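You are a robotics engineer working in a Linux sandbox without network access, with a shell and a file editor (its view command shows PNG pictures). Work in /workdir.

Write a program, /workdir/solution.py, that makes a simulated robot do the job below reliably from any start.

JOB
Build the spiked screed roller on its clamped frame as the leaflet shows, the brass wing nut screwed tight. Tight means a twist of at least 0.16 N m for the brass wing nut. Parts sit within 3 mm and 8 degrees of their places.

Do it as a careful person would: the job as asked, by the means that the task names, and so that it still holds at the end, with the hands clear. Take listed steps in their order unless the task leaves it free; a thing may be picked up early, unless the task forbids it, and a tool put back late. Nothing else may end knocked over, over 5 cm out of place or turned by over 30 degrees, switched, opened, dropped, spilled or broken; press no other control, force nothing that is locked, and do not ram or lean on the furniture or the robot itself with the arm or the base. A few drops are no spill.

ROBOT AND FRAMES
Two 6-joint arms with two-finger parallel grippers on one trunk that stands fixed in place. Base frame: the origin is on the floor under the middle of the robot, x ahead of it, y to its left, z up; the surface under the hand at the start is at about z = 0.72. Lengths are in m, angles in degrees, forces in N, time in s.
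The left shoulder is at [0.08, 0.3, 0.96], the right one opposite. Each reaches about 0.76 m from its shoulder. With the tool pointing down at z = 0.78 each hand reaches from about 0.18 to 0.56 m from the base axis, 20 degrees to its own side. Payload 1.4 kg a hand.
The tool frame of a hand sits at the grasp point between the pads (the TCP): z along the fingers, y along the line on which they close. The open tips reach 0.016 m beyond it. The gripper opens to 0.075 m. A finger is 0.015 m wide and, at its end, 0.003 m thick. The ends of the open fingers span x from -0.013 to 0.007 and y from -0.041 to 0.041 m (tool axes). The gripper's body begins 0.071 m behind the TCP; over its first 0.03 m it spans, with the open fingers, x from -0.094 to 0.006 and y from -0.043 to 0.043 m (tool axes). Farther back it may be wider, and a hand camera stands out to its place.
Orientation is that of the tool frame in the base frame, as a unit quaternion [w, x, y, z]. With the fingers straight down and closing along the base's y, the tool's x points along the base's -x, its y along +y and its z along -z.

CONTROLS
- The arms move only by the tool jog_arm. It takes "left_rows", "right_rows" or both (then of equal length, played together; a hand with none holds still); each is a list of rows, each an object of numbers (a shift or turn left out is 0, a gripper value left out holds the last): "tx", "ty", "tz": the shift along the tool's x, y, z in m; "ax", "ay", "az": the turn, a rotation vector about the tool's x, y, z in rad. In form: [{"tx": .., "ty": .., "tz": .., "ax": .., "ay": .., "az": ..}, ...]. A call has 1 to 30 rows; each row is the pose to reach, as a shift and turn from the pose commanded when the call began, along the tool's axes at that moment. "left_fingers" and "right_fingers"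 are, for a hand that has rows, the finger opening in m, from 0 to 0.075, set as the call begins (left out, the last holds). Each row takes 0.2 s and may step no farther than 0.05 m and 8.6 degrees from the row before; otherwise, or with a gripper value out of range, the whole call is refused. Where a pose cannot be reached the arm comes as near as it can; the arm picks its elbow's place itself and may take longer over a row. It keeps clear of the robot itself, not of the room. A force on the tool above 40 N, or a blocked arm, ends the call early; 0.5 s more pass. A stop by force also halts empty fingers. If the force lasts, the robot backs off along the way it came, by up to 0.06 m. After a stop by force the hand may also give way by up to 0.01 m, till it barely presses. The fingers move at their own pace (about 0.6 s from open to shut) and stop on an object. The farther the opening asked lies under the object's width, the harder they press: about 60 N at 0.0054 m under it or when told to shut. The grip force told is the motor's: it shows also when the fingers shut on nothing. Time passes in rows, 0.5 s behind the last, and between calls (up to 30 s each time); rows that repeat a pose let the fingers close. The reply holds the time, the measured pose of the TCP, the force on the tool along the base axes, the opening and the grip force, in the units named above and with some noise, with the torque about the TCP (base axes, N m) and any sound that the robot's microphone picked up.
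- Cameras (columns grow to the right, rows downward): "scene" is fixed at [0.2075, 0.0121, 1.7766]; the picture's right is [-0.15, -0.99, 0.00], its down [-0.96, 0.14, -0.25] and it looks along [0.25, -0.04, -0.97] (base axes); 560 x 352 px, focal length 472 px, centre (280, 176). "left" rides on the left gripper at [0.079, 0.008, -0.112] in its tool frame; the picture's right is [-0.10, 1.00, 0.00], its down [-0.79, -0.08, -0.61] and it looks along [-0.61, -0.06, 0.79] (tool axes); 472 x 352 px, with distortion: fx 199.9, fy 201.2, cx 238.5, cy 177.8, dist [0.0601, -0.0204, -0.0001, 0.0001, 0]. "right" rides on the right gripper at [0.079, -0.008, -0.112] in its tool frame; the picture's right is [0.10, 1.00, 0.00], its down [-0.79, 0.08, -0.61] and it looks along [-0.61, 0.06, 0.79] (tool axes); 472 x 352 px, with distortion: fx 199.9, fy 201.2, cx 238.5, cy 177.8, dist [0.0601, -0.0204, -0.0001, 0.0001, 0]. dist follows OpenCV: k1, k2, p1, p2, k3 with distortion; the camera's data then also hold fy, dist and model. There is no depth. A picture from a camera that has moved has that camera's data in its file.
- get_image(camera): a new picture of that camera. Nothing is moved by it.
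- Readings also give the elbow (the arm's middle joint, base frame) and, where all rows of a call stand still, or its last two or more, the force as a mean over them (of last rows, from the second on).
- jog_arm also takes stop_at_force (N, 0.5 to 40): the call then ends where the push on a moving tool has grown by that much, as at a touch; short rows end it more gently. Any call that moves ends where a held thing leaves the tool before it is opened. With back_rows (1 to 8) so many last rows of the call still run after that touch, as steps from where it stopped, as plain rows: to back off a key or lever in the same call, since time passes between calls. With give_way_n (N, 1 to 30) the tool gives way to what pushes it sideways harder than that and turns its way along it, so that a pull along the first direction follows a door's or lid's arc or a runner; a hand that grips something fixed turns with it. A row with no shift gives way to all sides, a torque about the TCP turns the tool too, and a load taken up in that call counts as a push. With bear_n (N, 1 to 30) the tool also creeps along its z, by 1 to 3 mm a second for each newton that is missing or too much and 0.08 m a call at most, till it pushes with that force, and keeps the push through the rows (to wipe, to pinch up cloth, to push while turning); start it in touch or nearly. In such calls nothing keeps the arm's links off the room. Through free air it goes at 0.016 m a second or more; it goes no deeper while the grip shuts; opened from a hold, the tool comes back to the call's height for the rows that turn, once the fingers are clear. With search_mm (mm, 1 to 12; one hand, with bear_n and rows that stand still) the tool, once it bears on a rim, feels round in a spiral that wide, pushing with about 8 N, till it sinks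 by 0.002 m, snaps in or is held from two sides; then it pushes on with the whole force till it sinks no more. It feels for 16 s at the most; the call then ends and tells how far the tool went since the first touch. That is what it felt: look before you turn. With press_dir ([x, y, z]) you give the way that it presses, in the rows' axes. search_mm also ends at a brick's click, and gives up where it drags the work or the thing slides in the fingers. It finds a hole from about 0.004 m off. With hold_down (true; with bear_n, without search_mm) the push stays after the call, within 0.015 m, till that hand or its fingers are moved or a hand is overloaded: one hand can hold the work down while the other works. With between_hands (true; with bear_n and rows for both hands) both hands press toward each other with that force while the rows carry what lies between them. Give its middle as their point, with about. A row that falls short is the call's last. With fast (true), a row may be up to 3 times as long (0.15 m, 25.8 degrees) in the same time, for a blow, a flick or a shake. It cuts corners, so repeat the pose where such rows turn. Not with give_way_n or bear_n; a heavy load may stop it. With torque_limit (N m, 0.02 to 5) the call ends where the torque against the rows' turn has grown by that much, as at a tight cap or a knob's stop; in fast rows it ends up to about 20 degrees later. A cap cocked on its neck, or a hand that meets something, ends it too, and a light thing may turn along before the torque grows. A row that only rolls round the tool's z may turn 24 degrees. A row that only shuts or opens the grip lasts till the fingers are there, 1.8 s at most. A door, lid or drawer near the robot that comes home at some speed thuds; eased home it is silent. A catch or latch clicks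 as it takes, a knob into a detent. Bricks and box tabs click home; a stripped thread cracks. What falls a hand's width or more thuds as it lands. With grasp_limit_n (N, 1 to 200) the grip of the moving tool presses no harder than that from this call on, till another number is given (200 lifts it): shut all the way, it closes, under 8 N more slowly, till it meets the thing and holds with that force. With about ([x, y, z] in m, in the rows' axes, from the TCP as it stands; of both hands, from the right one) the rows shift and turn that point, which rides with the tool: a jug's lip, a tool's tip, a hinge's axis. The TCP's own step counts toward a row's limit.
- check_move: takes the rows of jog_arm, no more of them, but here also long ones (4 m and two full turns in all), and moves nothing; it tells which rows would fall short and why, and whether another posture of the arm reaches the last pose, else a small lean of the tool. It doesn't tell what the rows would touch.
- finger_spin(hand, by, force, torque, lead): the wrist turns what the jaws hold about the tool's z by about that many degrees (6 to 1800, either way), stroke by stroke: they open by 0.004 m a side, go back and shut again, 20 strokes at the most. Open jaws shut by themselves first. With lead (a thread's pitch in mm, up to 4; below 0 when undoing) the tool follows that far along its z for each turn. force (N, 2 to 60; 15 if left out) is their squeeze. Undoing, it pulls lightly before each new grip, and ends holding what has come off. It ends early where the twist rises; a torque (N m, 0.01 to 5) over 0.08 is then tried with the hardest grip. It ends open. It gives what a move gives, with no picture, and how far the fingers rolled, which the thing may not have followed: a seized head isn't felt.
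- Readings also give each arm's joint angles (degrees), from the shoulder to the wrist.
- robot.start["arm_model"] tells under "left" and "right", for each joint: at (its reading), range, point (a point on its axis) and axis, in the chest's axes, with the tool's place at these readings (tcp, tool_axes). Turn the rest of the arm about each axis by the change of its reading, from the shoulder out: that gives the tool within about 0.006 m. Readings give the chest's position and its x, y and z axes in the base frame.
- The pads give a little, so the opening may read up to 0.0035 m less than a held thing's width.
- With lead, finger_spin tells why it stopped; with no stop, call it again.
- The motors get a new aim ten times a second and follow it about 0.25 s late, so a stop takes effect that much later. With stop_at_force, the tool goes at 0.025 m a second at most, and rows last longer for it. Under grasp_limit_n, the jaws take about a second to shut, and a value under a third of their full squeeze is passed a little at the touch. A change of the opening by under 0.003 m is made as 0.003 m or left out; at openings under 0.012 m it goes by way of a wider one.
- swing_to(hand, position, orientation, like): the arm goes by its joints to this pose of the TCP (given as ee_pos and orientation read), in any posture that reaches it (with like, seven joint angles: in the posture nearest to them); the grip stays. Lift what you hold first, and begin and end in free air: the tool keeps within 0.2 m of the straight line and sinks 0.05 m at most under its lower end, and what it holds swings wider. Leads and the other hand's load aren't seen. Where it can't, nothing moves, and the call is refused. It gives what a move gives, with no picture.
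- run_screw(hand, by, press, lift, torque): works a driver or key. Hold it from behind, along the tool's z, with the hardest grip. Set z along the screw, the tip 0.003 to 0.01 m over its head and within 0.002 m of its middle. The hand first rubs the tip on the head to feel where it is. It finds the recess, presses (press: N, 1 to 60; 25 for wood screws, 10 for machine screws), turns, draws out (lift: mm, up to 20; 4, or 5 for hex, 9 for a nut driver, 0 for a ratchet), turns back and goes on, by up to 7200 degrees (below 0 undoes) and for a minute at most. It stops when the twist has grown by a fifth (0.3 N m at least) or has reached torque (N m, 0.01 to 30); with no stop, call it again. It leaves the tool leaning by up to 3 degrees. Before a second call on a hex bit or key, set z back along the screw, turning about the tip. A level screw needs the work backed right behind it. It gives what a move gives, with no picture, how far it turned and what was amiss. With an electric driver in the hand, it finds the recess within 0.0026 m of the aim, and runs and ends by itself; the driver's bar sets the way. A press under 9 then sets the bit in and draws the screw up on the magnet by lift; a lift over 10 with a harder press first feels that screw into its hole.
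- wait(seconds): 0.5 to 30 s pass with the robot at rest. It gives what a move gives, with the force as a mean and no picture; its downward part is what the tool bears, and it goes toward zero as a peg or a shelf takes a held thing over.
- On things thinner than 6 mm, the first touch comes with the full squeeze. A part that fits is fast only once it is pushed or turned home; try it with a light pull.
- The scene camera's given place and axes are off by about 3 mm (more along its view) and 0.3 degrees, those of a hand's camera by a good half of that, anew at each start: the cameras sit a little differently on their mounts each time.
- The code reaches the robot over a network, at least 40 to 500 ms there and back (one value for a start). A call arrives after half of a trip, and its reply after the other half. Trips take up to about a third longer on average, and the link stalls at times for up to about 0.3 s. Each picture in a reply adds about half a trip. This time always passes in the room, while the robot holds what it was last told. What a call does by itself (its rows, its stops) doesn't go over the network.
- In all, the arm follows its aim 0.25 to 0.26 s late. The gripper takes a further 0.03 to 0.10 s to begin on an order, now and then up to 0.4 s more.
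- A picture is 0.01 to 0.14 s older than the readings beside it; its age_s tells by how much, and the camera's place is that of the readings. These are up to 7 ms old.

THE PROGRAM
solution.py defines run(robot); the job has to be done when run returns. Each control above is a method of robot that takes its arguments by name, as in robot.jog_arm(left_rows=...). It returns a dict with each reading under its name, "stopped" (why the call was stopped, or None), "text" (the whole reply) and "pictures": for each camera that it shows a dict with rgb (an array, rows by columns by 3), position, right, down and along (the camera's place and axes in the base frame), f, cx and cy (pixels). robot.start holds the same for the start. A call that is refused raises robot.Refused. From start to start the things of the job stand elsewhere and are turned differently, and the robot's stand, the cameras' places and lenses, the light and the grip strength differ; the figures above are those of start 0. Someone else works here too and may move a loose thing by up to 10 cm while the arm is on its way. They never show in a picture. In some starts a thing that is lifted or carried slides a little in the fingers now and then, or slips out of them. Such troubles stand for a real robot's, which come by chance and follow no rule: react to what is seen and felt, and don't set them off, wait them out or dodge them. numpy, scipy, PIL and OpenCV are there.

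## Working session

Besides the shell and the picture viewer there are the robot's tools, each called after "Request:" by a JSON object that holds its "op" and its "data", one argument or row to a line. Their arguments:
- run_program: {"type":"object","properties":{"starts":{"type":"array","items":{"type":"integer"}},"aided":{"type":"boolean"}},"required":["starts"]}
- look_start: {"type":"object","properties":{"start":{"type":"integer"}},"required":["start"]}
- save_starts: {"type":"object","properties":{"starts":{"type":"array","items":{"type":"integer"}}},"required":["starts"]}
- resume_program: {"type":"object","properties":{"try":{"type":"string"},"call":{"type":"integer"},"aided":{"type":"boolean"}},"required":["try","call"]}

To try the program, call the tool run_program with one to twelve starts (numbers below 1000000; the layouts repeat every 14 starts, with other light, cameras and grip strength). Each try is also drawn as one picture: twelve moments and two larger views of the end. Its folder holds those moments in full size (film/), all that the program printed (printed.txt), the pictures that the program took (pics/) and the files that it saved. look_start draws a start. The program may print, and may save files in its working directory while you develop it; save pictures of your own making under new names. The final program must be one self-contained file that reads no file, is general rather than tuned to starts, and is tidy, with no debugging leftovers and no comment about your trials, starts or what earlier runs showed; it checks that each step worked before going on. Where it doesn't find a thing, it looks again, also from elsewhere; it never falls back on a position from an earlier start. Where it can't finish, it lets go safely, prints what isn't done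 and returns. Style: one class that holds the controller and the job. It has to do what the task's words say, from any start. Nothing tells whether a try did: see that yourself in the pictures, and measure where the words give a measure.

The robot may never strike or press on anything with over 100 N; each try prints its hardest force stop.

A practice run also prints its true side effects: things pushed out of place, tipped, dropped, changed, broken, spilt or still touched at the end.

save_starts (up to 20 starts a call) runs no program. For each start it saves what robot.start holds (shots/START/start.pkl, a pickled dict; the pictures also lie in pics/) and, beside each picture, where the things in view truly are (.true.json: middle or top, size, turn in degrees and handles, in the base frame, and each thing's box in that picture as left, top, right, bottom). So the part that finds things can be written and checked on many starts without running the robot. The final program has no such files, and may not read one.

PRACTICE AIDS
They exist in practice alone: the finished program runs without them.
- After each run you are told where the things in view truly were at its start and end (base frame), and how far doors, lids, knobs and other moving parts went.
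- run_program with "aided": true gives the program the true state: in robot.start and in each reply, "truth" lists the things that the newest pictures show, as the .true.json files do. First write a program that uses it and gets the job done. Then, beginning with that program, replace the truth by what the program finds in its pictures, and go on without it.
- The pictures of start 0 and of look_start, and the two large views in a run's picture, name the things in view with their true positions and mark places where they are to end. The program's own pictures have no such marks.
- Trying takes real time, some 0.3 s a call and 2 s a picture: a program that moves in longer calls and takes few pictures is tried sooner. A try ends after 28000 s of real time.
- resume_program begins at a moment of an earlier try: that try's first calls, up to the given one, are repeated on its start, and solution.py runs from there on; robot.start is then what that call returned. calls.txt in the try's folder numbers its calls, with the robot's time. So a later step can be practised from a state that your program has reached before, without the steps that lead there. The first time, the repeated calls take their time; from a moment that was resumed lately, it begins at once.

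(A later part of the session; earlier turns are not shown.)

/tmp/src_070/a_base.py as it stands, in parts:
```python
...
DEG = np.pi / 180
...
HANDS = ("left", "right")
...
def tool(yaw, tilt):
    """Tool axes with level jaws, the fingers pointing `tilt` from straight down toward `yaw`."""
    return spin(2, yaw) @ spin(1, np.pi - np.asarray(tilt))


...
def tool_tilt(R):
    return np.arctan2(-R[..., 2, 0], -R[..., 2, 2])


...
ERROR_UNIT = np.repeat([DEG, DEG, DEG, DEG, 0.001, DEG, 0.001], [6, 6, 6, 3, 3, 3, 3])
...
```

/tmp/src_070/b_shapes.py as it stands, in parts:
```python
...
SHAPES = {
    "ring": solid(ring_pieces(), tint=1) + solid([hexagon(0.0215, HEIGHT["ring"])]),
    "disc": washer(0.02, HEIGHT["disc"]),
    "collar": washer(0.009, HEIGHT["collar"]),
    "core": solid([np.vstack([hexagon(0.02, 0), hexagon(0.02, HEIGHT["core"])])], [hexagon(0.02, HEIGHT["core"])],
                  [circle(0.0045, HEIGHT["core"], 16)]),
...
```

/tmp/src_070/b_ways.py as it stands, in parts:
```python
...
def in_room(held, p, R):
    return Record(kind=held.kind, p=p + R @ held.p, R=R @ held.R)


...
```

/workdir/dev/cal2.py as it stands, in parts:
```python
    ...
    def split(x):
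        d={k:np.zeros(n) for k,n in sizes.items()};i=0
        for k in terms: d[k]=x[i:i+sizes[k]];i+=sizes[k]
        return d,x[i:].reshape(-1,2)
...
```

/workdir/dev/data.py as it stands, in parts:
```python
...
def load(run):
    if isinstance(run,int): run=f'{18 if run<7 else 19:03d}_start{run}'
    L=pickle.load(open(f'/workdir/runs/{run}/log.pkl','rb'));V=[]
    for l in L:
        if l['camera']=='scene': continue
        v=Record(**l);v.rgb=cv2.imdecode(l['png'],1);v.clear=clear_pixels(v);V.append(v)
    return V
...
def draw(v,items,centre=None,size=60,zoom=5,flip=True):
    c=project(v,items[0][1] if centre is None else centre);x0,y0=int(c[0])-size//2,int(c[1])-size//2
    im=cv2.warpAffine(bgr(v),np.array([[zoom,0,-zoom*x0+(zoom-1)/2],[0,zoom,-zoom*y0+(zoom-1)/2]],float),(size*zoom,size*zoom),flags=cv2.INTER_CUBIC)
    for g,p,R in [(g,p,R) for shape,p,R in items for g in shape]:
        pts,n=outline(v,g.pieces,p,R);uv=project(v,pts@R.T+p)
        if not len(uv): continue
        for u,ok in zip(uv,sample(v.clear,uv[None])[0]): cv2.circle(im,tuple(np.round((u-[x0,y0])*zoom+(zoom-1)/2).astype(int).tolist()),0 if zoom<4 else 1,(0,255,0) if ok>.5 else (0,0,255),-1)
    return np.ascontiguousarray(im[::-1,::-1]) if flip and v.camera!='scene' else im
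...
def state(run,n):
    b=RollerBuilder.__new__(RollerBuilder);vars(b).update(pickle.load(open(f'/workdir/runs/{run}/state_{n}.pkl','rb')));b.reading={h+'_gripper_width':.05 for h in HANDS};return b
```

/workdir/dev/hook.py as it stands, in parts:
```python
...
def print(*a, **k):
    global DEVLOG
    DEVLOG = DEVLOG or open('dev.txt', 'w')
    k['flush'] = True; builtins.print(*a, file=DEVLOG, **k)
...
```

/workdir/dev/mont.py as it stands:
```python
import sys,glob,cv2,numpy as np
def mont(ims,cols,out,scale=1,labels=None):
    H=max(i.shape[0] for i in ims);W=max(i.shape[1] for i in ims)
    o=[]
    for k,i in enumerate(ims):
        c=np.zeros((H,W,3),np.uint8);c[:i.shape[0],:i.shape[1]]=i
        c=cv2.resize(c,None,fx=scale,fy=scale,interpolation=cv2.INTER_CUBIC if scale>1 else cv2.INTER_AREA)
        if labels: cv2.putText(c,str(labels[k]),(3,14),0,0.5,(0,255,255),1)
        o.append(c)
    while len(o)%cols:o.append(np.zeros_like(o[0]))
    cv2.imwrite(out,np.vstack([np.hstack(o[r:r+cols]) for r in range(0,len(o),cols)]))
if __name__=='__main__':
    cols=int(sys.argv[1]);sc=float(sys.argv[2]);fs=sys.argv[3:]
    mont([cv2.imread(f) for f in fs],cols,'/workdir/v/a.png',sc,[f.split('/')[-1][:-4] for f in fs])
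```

```bash
cd /workdir/dev; cat > /tmp/t.py <<'E'
import sys; sys.path.insert(0,'/workdir/dev')
from data import *
V=[v for v in load('070_start311') if v.tag=='line_up' and v.held['kind']=='collar']
ims=[]
for v in V:
    g=in_room(Record(**v.gripped),*v.tool)
    ims.append(draw(v,[(SHAPES['collar'],g.p,g.R)],size=50,zoom=6))
    print(v.n,v.camera,v.gripped['p']*1000,tool_tilt(v.tool[1])/DEG)
for v in V:
    g=in_room(Record(**v.gripped),*v.tool); ims.append(draw(v,[([],g.p,g.R)],size=50,zoom=6))
mont(ims[:4]+ims[len(V):len(V)+4]+ims[4:len(V)]+ims[len(V)+4:],4,'/workdir/v/a.png')
b=state('070_start311',sorted(int(f.split('_')[-1][:-4]) for f in glob.glob('/workdir/runs/070_start311/state_*'))[1])
for h in HANDS: print(h,b.errors[h]/ERROR_UNIT)
E
python /tmp/t.py
```

```text
506 left [ 5.09 -0.   18.46] 44.73685209039248
533 left [ 5.87  0.   18.4 ] 45.42372967509374
564 left [ 5.94 -0.   18.03] 45.54894365425779
591 left [ 5.71 -0.   18.22] 46.052910896100805
619 left [ 6.21  0.   18.14] 45.60570101107544
646 left [ 5.16 -0.   18.8 ] 45.88092026641384
675 left [ 5.17 -0.   18.45] 35.51977213653518
left [-0.53 -0.1   0.5  -0.82 -1.31 -1.95  0.    0.06  0.05  0.31  1.07  0.    0.    0.03  0.    0.08  0.05  0.   -0.11 -0.88  0.   -3.96 -3.19  1.33 -0.02  0.04 -0.01  1.33
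  0.14 -4.91]
right [ 0.38  0.18  0.24  1.24  2.43 -4.48  0.    0.04  0.1   0.25  0.66  0.    0.    0.03  0.    0.08  0.02  0.   -0.12 -0.86  0.    4.03  3.17  1.13  0.1  -0.01 -0.1   1.99
  1.73  1.87]
```

View /workdir/v/a.png

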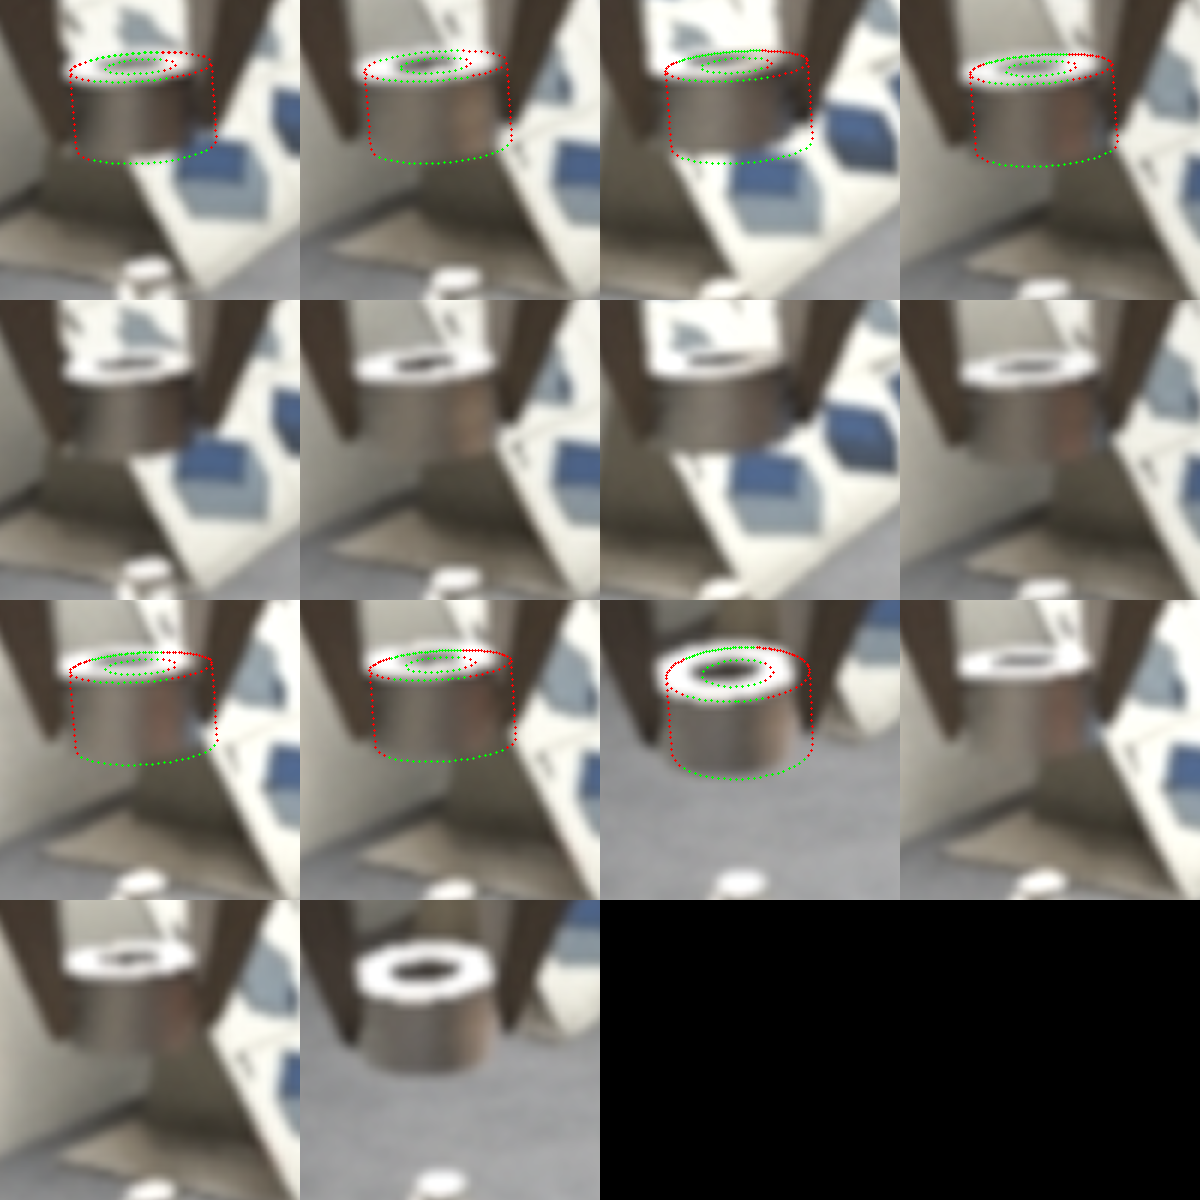

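```bash
cd /workdir && wc -l src/*.py && cat src/e_job.py
```

```text
  225 src/a_base.py
  209 src/b_shapes.py
  256 src/b_spots.py
  183 src/b_ways.py
  286 src/c_control.py
  208 src/d_plan.py
  512 src/e_job.py
 1879 total

    # ------------------------------------------------------------ taking parts

    def forget(self, thing):
        self.loose = [other for other in self.loose if other is not thing]

    def approach(self, things):
        """Brings a hand to where it can look at one of these things and take it. Gives the grasp.

        After misses it chooses more freely, so as not to repeat them.
        """
        plans = [self.plan_grasps(thing) for thing in things]
        if not any(grasp.cost + self.misses ** 2 < 18 for plan in plans for grasp in plan):
            plans += [self.plan_drags(thing, manner) for thing in things[:2] for manner in ("pinch", "hook", "push")
                      if thing.kind != "core" or not upright(thing)]
        ranked = [(grasp.cost + rank / 4 + self.chance.uniform(0, self.misses ** 2), grasp) for plan in plans
                  for rank, grasp in enumerate(plan) if rank & (rank + 1) == 0]
        for _, grasp in sorted(ranked, key=lambda entry: entry[0])[:16]:
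            self.use(grasp.hand)
            if abs(self.opening(grasp.hand) - grasp.opening) > 0.003:
                self.grip(grasp.hand, grasp.opening)
            if self.travel((grasp.view, grasp.R), then=[(p, grasp.R) for p in (grasp.ready, grasp.p, grasp.p + grasp.onward)]):
                return grasp
        raise RuntimeError("the %s cannot be reached" % things[0].kind)

    def locate(self, grasp):
        """Measures the part with the hand's camera and lets the grasp follow. False if it has to be planned anew."""
        thing, view = grasp.thing, self.look(self.hand)
        kind, turns = thing.kind, [3 * DEG * Z] * (thing.kind in KEYED or not upright(thing))
        if kind == "nut" and abs(thing.R[2, 2]) < 0.2:
            turns.append(12 * DEG * thing.R[:, 2])
        found = fit([view], SHAPES[kind], thing.p, thing.R, freedom([0.0025 * X, 0.0025 * Y], turns), (2, 1, 0.5), 0.002)
        if found.score < 1.4 * LEAST_SCORE[kind] or kind == "nut":
            allowed = self.open_ground(thing) * (apart(GRID, thing.p) < 0.13)
            other = max(find([view], USUAL[kind], 2, allowed), key=lambda other: other.score, default=found)
            found = other if other.score > 1.1 * found.score else found
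        if found.score < LEAST_SCORE[kind]:
            raise RuntimeError("the %s is not where it was" % kind)
        turning, moved = turn_vector(found.R @ thing.R.T), apart(found.p, thing.p)
        turn = spin(2, turning[2])
        grasp.p, grasp.ready, grasp.view = (found.p + turn @ (p - thing.p) for p in (grasp.p, grasp.ready, grasp.view))
        grasp.R, thing.p, thing.R = turn @ grasp.R, found.p, found.R
        return moved < 0.007 and abs(turning[2]) < 12 * DEG and length(turning) < 25 * DEG

    def pick_up(self, grasp):
        """Takes the part, after a last look from close by. False if it is not there or not felt in the fingers."""
        hand, thing, R = grasp.hand, grasp.thing, grasp.R
        self.glide(hand, [(grasp.ready, R)])
        self.settle(hand, 0.002, 2)
        in_sight = heading(tool_yaw(R)) if tool_tilt(R) < 15 * DEG else Z
        found = fit([self.look(hand)], SHAPES[thing.kind], thing.p, thing.R, freedom([0.0015 * R[:, 1], 0.0015 * in_sight]))
        p = grasp.p + (found.p - thing.p) * [1, 1, 0]
        taken = (found.score > 0.7 * LEAST_SCORE[thing.kind] and self.follow(hand, [(p, R)], 0.004)
                 and length(self.settle(hand)) < 0.005)
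        if taken:
            if grasp.deep:
                self.glide(hand, [strained(hand, (p - 0.003 * Z, R), p + 0.016 * R[:, 2], -Z)])
            missing = p - self.pose(hand)[0]
            width = self.grip(hand, 0, GENTLE_GRIP if grasp.deep else FULL_GRIP)
            taken = max(grasp.width - grasp.leeway, EMPTY) < width < grasp.width + grasp.leeway
        if not taken:
            self.lead[hand] = np.zeros(3)
            self.grip(hand, grasp.opening)
            self.glide(hand, [(grasp.ready, R), (grasp.view, R)], 0.015)
            return False
        self.forget(thing)
        self.held = self.gripped = Record(kind=thing.kind, p=grasp.held.p + missing @ R * [1, 0, 1], R=grasp.held.R)
        self.glide(hand, [(p + grasp.lift * Z, R)], 0.01)
        self.glide(hand, [(grasp.ready, R), (grasp.view, R)], 0.015)
        return True

    def drag(self, grasp):
        """Brings the fingertips down around, onto or beside the part and moves it along the table."""
        hand, R, end = grasp.hand, grasp.R, grasp.p + grasp.onward
        self.glide(hand, [(grasp.ready, R)], 0.015)
        self.settle(hand)
        pressed = [strained(hand, (p, R), p + 0.016 * R[:, 2], -grasp.press * Z) for p in (grasp.p, end)]
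        self.glide(hand, [(grasp.p, R), pressed[0]], 0.005)
        self.grip(hand, 0, GENTLE_GRIP)
        self.follow(hand, [pressed[1], (end, R)], 0.005)
        self.grip(hand, grasp.opening)
        grasp.thing.p = grasp.thing.p + grasp.onward
        self.glide(hand, [(p + grasp.onward, R) for p in (grasp.ready, grasp.view)], 0.01)

    def check_grip(self):
        if self.opening(self.hand) < EMPTY:
            raise RuntimeError("the %s has left the fingers" % self.held.kind)

    def measure_held(self, view):
        """Finds how the part sits in the fingers. False if it has slid far from where it was gripped."""
        self.check_grip()
        kind, (p, R) = self.held.kind, self.pose(self.hand)
        if self.opening(self.hand) < 0.008:
            return kind == "nut"
        part = in_room(self.gripped, p, R)
        twists = [2 * DEG * part.R[:, 2]] * (kind in KEYED)
        found = fit([view], SHAPES[kind], part.p, part.R, freedom([0.001 * R[:, 1], 0.0015 * Z], twists), stiffness=0.01)
        steady = found.score > HELD_SCORE[kind]
        if not steady:
            ways = freedom([0.001 * R[:, 1], 0.005 * R[:, 0], 0.005 * R[:, 2]], [8 * DEG * R[:, 1]] + twists,
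                           part.p - p - 0.012 * R[:, 2])
            other = fit([view], SHAPES[kind], part.p, part.R, ways, (3, 1.3, 0.5), 0.01)
            steady = other.score < 1.2 * found.score and found.score > 0.7 * HELD_SCORE[kind]
            found = found if steady else other
        found.kind = kind
        self.held = in_hand(found, p, R)
        return steady

    def let_go(self):
        """Opens the fingers. Gives where the part was let go."""
        hand = self.hand
        part, self.held = in_room(self.held, *self.pose(hand)), None
        self.grip(hand, max(self.opening(hand), 0.01) + LEEWAY)
        return part

    def back_off(self):
        """Draws the open fingers away from the axle, or up from the table."""
        p, R = self.aim[self.hand]
        at_axle = apart(p, self.frame.p) < 0.04
        self.shift(self.hand, 0.02 * Z - 0.045 * heading(tool_yaw(R)) if at_axle else max(TABLE + 0.08 - p[2], 0) * Z, 0.015)

    def set_down(self, stand_up=False):
        """Puts the held part on a bare spot of the table, turned so that it can be taken well."""
        hand = self.hand
        for spot in self.plan_set_down(hand, self.held, stand_up)[:8]:
            if self.travel((spot.p + 0.06 * Z, spot.R), then=[(spot.p, spot.R)]):
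                self.glide(hand, [(spot.p + 0.012 * Z, spot.R)], 0.015)
                self.settle(hand, 0.002, 2)
                if self.follow(hand, [(spot.p, spot.R)], 0.004):
                    self.settle(hand, 0.001, 2)
                self.loose.append(landed(self.let_go()))
                return self.back_off()
        raise RuntimeError("there is no place to put the %s down" % self.held.kind)

    def fetch(self, kind):
        """Gets a part of this kind into a hand, held so that it can go onto the axle."""
        things = [thing for thing in self.loose if thing.kind == kind]
        for _ in range(14):
            if not things:
                raise RuntimeError("no %s is in sight" % kind)
            grasp = self.approach(things)
            things = [grasp.thing]
            if not self.locate(grasp):
                continue
            if grasp.use == "drag":
                self.drag(grasp)
                self.misses += 0.5
                continue
            if not self.pick_up(grasp):
                self.misses += 1
                continue
            if grasp.use == "fit":
                return
            if grasp.use == "raise":
                self.measure_held(self.look(self.hand))
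            self.set_down(grasp.use == "raise")
            things = self.loose[-1:]
        raise RuntimeError("the %s cannot be taken in a useful way" % kind)

    # ------------------------------------------------------------ fitting parts

    def foot(self):
        """Where the held part's foot is."""
        return in_room(self.held, *self.pose(self.hand)).p

    def holding(self, foot, R, force=(0, 0, 0)):
        """Where to send the tool to have the held part's foot there, pushing with this force (ahead, aside, up)."""
        return strained(self.hand, (foot - R @ self.held.p, R), foot, spin(2, tool_yaw(R)) @ force)

    def sight_axle(self, view):
        """Where the axle stands, as this view shows it."""
        bare = max(self.seat(), CORE_TOP if "core" in self.built else TIP - 0.04)
        shape = solid([cylinder(0.004, bare - TABLE, AXLE_TIP, 16)])
        across = heading(bearing(self.frame.p - view.p) + np.pi / 2)
        return fit([view], shape, self.frame.p, self.frame.R, freedom([0.0015 * across]), stiffness=0.01).p

    def sight_core(self, view, axle):
        """Corrects the core's turn, which is known from the last part that went on, if the view shows it otherwise."""
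        ways = freedom([0.001 * view.R[:, 0], 0.001 * Z], [5 * DEG * Z])
        top = max((fit([view], solid([hexagon(0.02, 0)]), at_height(axle, CORE_TOP), spin(2, self.key_yaw + turn * DEG), ways)
                   for turn in (0, -15, 15, 30)), key=lambda found: found.score)
        if top.score > 0.28 and abs(wrap(bearing(top.R[:, 0]) - self.key_yaw, 60 * DEG)) > 7 * DEG:
            self.key_yaw = bearing(top.R[:, 0])

    def line_up(self, doubtful=False):
        """Holds the part over the axle's tip and measures both by eye. Gives the plan for fitting it, and the axle's place."""
        hand, kind = self.hand, self.held.kind
        over = at_height(self.frame.p, TIP + 0.015 + 0.4 * RADIUS[kind])
        plan = self.plan_fitting(hand, self.held)
        for _ in range(3):
            if not plan or not self.travel(self.holding(over, plan.R), then=[
                    self.holding(over, leaned(plan.R)), self.holding(at_height(over, plan.lowest), plan.R)]):
                break
            self.settle(hand, 0.0015, 2)
            view = self.look(hand)
            if not self.measure_held(view) and kind != "core":
                raise RuntimeError("the %s has slid in the fingers" % kind)
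            axle = self.sight_axle(view)
            if kind == "ring" and doubtful:
                self.sight_core(view, axle)
            before, plan = plan, self.plan_fitting(hand, self.held)
            if plan and length(turn_vector(before.R.T @ plan.R)) < 13 * DEG:
                return plan, axle
        raise RuntimeError("the %s cannot be held over the axle" % kind)

    def sweep(self, mouth, R):
        """Wipes the part, its far edge raised, across `mouth` until its hole hooks on, and rights it."""
        hand, ahead = self.hand, heading(tool_yaw(R))
        start, down = mouth - 0.0035 * ahead, PUSH[self.held.kind]
        self.glide(hand, [self.holding(at_height(mouth - 0.002 * ahead, self.foot()[2]), leaned(R)),
                          self.holding(start + 0.006 * Z, leaned(R))], 0.008)
        self.settle(hand, 0.001, 2)
        path = [self.holding(start + 0.005 * (1 - s) * Z, leaned(R), (0.25 * s * s * down, 0, -s * s * down))
                for s in np.linspace(0.2, 1, 5)]
        path += [self.holding(start + 0.0075 * s * ahead, leaned(R), ((0.25 + 0.75 * s) * down, 0, -down))
                 for s in np.linspace(0, 1, 14)]
        path += [self.holding(mouth + (0.001 + 0.003 * s) * ahead, leaned(R, s), ((1 + s) * down / 2, 0, s - 1 - down))
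                 for s in np.linspace(1, 0, 8)]
        self.glide(hand, path)

    def rock(self, R, pushes, down):
        """Presses the part down where it is while pushing it to these sides in turn. Gives where its foot is then."""
        foot = self.foot()
        self.glide(self.hand, [self.holding(foot, R, (2.5 * ahead, 2.5 * aside, -down)) for ahead, aside in pushes], 0.015)
        return self.foot()

    def slide_on(self, mouth, plan):
        """Works the part down the axle as far as the hand can take it. False if the axle is not felt to hold it."""
        for _ in range(3):
            if self.foot()[2] > mouth[2] - 0.011:
                self.rock(plan.R, STAR, 3)
        if self.foot()[2] > mouth[2] - 0.006:
            return False
        ends = [self.rock(plan.R, [(0, aside)], 0.5) for aside in (1, -1)]
        if apart(*ends) > 0.011:
            return False
        centre, catches = np.mean(ends, 0), 0
        while catches < 3 and self.foot()[2] > plan.lowest + 0.003:
            before = self.foot()[2]
            goal = at_height(centre, max(before - 0.025, plan.lowest - 0.001))
            self.glide(self.hand, [self.holding(goal, plan.R, (0, 0, -0.5))], 0.006)
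            if self.foot()[2] > max((before + goal[2]) / 2, plan.lowest + 0.003):
                self.rock(plan.R, STAR, 3)
            catches = catches + 1 if self.foot()[2] > before - 0.003 else 0
        self.glide(self.hand, [self.holding(at_height(centre, self.foot()[2]), plan.R)])
        return True

    def lift_off(self):
        """Takes the held part straight up until it is clear of the axle."""
        p, R = self.pose(self.hand)
        self.glide(self.hand, [(p, R), (p + max(TIP + 0.025 - self.foot()[2], 0) * Z, R)], 0.008)

    def leave_on(self):
        """Lets go of the part on the axle and notes how it is turned. Gives the tool's pose at that moment."""
        pose, part, self.felt_on = self.aim[self.hand], self.let_go(), True
        self.back_off()
        if part.kind in KEYED:
            self.key_yaw = bearing(part.R[:, 0])
        return pose

    def put_on(self):
        """Feels the held part onto the axle, takes it down as far as the hand can go and lets go."""
        kind = self.held.kind
        for tries, (ahead, aside, twist) in enumerate(RETRIES):
            plan, axle = self.line_up(tries + self.misses > 1)
            plan.R = spin(2, twist * DEG * (kind == "ring")) @ plan.R
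            mouth = at_height(axle, CORE_TOP if kind == "ring" else TIP) + spin(2, tool_yaw(plan.R)) @ [ahead, aside, 0]
            self.sweep(mouth, plan.R)
            if self.slide_on(mouth, plan):
                return self.leave_on()
            self.lift_off()
        raise RuntimeError("the %s does not go onto the axle" % kind)

    def rake(self, start, R):
        """Rubs the level nut from side to side on the axle's tip while moving it ahead, so that its bore drops on.

        The push to each side is learned from how far the last stroke to that side went.
        """
        hand, axes = self.hand, spin(2, tool_yaw(R))
        self.glide(hand, [self.holding(at_height(start, self.foot()[2]), R), self.holding(start + 0.006 * Z, R)], 0.008)
        self.settle(hand, 0.001, 2)
        self.glide(hand, [self.holding(start + 0.005 * (1 - s) * Z, R, (0.8 * s * s, 0, -2 * s * s)) for s in np.linspace(0.15, 1, 7)])
        pushes = {side: np.array([0.8, 0.3 * side]) for side in (-1, 1)}
        for way, side in zip(np.linspace(-0.001, 0.008, 22).clip(0), itertools.cycle(pushes)):
            goal = start + axes @ [way, 0.003 * side, 0]
            self.glide(hand, [self.holding(goal, R, (*pushes[side], -2))], 0.006)
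            pushes[side] = (pushes[side] + 110 * ((goal - self.foot()) @ axes)[:2]).clip(-1.25, 1.25)
            if self.foot()[2] < start[2] - 0.008:
                break

    def screw_on(self, tip):
        """Turns the nut on the axle's tip while pressing it down. False if a pull then lifts it off."""
        hand, foot = self.hand, self.foot()
        if foot[2] < tip[2] - 0.008 and apart(foot, tip) > 0.007:
            return False
        p, R = self.pose(hand)
        self.glide(hand, [strained(hand, (tip + turn @ (p - tip), turn @ R), tip, -2.5 * Z)
                          for turn in spin(2, -np.linspace(0, FIRST_STROKE, 16))])
        p, R = self.pose(hand)
        self.glide(hand, [strained(hand, (p, R), tip, 3 * Z)], 0.004)
        if self.pose(hand)[0][2] > p[2] + 0.009:
            return False
        self.glide(hand, [(p, R)], 0.004)
        return True

    def start_nut(self):
        """Gets the held nut onto its thread and lets go. Every try draws it a little farther out of the fingers."""
        for behind in (0.0035, 0.005, 0.007):
            plan, axle = self.line_up()
            tip = at_height(axle, TIP)
            self.rake(tip - behind * heading(tool_yaw(plan.R)), plan.R)
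            if self.screw_on(tip):
                self.check_grip()
                return self.leave_on()
            self.lift_off()
        raise RuntimeError("the nut does not take its thread")

    def take_nut_back(self, p, R):
        """Grips a nut that sits askew on the axle where it was let go, and undoes its first stroke."""
        hand, tip = self.hand, at_height(self.frame.p, TIP)
        if self.travel((p + 0.02 * Z - 0.045 * heading(tool_yaw(R)), R), then=[(p, R)]):
            self.glide(hand, [(p, R)], 0.006)
            self.settle(hand)
            if self.grip(hand, 0) > EMPTY:
                self.held, self.felt_on = self.gripped, False
                self.glide(hand, [(tip + turn @ (p - tip), turn @ R) for turn in spin(2, np.linspace(0, FIRST_STROKE, 12))])

    # ------------------------------------------------------------ checking the stack

    def inspect(self, level):
        """Pictures of the axle at this height, each from another place."""
        self.use(self.hand or min(HANDS, key=lambda hand: apart(SHOULDER[hand], self.frame.p)))
        for aside, above in ((0, 0.05), (30, 0.05), (-30, 0.05), (0, 0.1), (-15, 0.14)):
            yaw = bearing(self.frame.p - SHOULDER[self.hand]) + aside * DEG
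            if self.travel((at_height(self.frame.p - 0.07 * heading(yaw), level + above), tool(yaw, 35 * DEG))):
                yield self.look(self.hand)

    def sight_fitted(self, view, kind, level, turn=0.0):
        """The best fit of this part on the axle, about this height and turned about so far from how it was left."""
        across = heading(bearing(self.frame.p - view.p) + np.pi / 2)
        ways = freedom([0.001 * across, 0.0015 * Z], [4 * DEG * Z] * (kind in KEYED))
        shape = SHAPES[kind][:1] if kind == "core" else SHAPES[kind]
        return fit([view], shape, at_height(self.frame.p, level), spin(2, self.key_yaw + turn), ways)

    def shows_seated(self, view, kind, level):
        if kind == "ring":
            levels = TABLE + AXLE_SHOULDER + HEIGHT["disc"] + HEIGHT["ring"] * np.arange(0.5, 10)
            around = self.frame.p + 0.0125 * heading(bearing(view.p - self.frame.p) + np.linspace(-20, 20, 5) * DEG)
            probes = np.array([[at_height(p, z) for p in around] for z in levels])
            blue = blueness(view.rgb)
            shown = sample(blue - np.median(blue), project(view, probes)).mean(1) > 0.4
            return (shown == (np.arange(len(levels)) <= self.built.count("ring"))).all()
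        found = self.sight_fitted(view, kind, level)
        return found.score > SEATED_SCORE[kind] and abs(found.p[2] - level) < 0.004 and apart(found.p, self.frame.p) < 0.0033

    def shows_on_axle(self, kind, *levels):
        """Whether a hand's camera shows this part on the axle with its foot at one of these levels."""
        views = self.inspect(levels[0] + min(HEIGHT[kind], 0.07))
        return any(self.shows_seated(view, kind, level) for view in views for level in levels)

    def is_seated(self, kind):
        return self.shows_on_axle(kind, *((TIP - 0.0025, NUT_SEAT) if kind == "nut" else (self.seat(),)))

    # ------------------------------------------------------------ tightening

    def reach_nut(self):
        """Brings a hand up to the nut. Gives the plan for its strokes."""
        top, seat = at_height(self.frame.p, TIP), at_height(self.frame.p, NUT_SEAT)
        for plan in self.plan_turning():
            self.use(plan.hand)
            self.grip(plan.hand, NUT_CLEAR)
            poses = stroke(top, plan.tilt, plan.middle, plan.first)
            p, R = poses[0]
            if self.travel((p - 0.045 * heading(plan.middle) + 0.02 * Z, R), then=poses + stroke(seat, plan.tilt, plan.first, plan.last)):
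                self.glide(plan.hand, poses[:1], 0.015)
                return plan
        raise RuntimeError("no hand can turn the nut")

    def sight_nut(self):
        """Where the nut's foot is and how its wings stand, seen from between the open fingers."""
        view = self.look(self.hand)
        fits = [self.sight_fitted(view, "nut", level, turn * DEG) for level in (TIP - 0.003, NUT_SEAT + 0.001)
                for turn in range(0, 180, 15)]
        found = max(fits, key=lambda found: found.score + 0.1 * (found.R[:, 0] @ heading(self.key_yaw)) ** 2)
        if found.score < SEATED_SCORE["nut"]:
            raise RuntimeError("the nut does not show on the axle")
        return found.p, bearing(found.R[:, 0])

    def twist(self):
        return self.reading[self.hand + "_moment"][2]

    def holds_fast(self, foot, tilt, yaw, idle):
        """Twists the gripped nut on with a firmer grip. True if it withstands more than TWIST."""
        self.grip(self.hand, 0, FIRM_GRIP)
        for turn in np.arange(2, 13, 2) * DEG:
            self.glide(self.hand, stroke(foot, tilt, yaw - turn + DEG, yaw - turn))
            if self.twist() - idle > 1.5 * TWIST:
                return True
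        return self.twist() - idle > TWIST

    def tighten(self):
        """Turns the nut by its hub, stroke by stroke, until it holds fast at the foot of its thread.

        Wings that stand more than WING_PLAY askew to the pads are pushed on by the closing fingers.
        """
        plan = self.reach_nut()
        hand, yaw, fast = plan.hand, plan.middle, False
        foot, self.key_yaw = self.sight_nut()
        for _ in range(60):
            wings = plan.first + WING_REACH - (plan.first + WING_REACH - self.key_yaw) % np.pi
            start = np.clip(wings + 10 * DEG, plan.last, plan.first)
            self.glide(hand, stroke(foot, plan.tilt, yaw, start))
            self.settle(hand, 0.0015, 2)
            idle = self.twist()
            width = self.grip(hand, 0, LIGHT_GRIP)
            if width < 0.008:
                raise RuntimeError("the fingers missed the nut")
            free = self.twist() - idle < TWIST and self.follow(hand, stroke(foot, plan.tilt, start, plan.last), torque_limit=0.45)
            yaw = start + wrap(tool_yaw(self.pose(hand)[1]) - start)
            if not free or self.twist() - idle > 0.7 * TWIST:
                fast = self.holds_fast(foot, plan.tilt, yaw, idle)
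                yaw = start + wrap(tool_yaw(self.pose(hand)[1]) - start)
            self.key_yaw = yaw + (np.pi / 2 if width > 0.03 else min(wings - start, WING_PLAY))
            foot[2] = max(foot[2] - PITCH * (wings - self.key_yaw) / (2 * np.pi), NUT_SEAT - 0.001)
            self.grip(hand, NUT_CLEAR)
            if fast:
                break
        self.back_off()
        if not fast or not self.shows_on_axle("nut", NUT_SEAT):
            raise RuntimeError("the nut is not tight at the foot of its thread")
        self.tight = True

    # ------------------------------------------------------------ the job

    def free_hand(self):
        """Puts down what the working hand holds. False if it holds nothing."""
        hand = self.hand
        if not hand:
            return False
        self.lead[hand] = np.zeros(3)
        if self.held and self.grip(hand, 0, LIGHT_GRIP) < EMPTY:
            self.held = None
        if not self.held and self.opening(hand) > EMPTY and self.reading[hand + "_grasp_force"] > 5:
            self.grip(hand, max(self.opening(hand) + LEEWAY, NUT_CLEAR))
        if self.held and apart(self.foot(), self.frame.p) < 0.04:
            self.lift_off()
        else:
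            self.back_off()
        self.take_pose(hand)
        if not self.held:
            return False
        self.set_down()
        return True

    def recover(self):
        """After a setback: frees the hand and finds out where the part in question is.

        It counts as on the axle if two of these hold: it was felt there, it shows there, it is not on the table.
        """
        if self.frame is None or self.free_hand():
            return
        if len(self.built) == len(ORDER):
            self.built, self.felt_on = self.built[:-1], True
        kind = ORDER[len(self.built)]
        signs = self.felt_on + self.is_seated(kind)
        if signs < 2:
            self.search()
            signs += self.lacking(kind) > 0
        self.built += [kind] * (signs >= 2)
        self.felt_on = False

    def add(self, kind):
        self.fetch(kind)
        left_at = self.start_nut() if kind == "nut" else self.put_on()
        if not self.is_seated(kind):
            if kind == "nut":
                self.take_nut_back(*left_at)
            raise RuntimeError("the %s does not show in its place" % kind)
        self.built.append(kind)
        self.misses, self.felt_on = 0, False

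    def step(self):
        if self.frame is None:
            self.get_bearings()
        elif len(self.built) < len(ORDER):
            self.add(ORDER[len(self.built)])
        else:
            self.tighten()

    def build(self):
        """Works through the steps. The job is given up after too many setbacks."""
        in_a_row = in_all = 0
        while not self.tight and in_a_row < SETBACKS_IN_A_ROW and in_all < SETBACKS_IN_ALL:
            try:
                if in_a_row:
                    self.recover()
                self.step()
                in_a_row = 0
            except Exception as trouble:
                print("Setback:", trouble)
                in_a_row, in_all, self.misses = in_a_row + 1, in_all + 1, self.misses + 1
        try:
            self.free_hand()
            self.use(None)
        except Exception as trouble:
            print("The hand could not be cleared away:", trouble)
        missing = ["fitting the " + kind for kind in ORDER[len(self.built):]] + ["tightening the nut"]
        print("The roller is built and its nut is tight." if self.tight else "Not done: " + ", ".join(missing))


def run(robot):
    RollerBuilder(robot).build()
```

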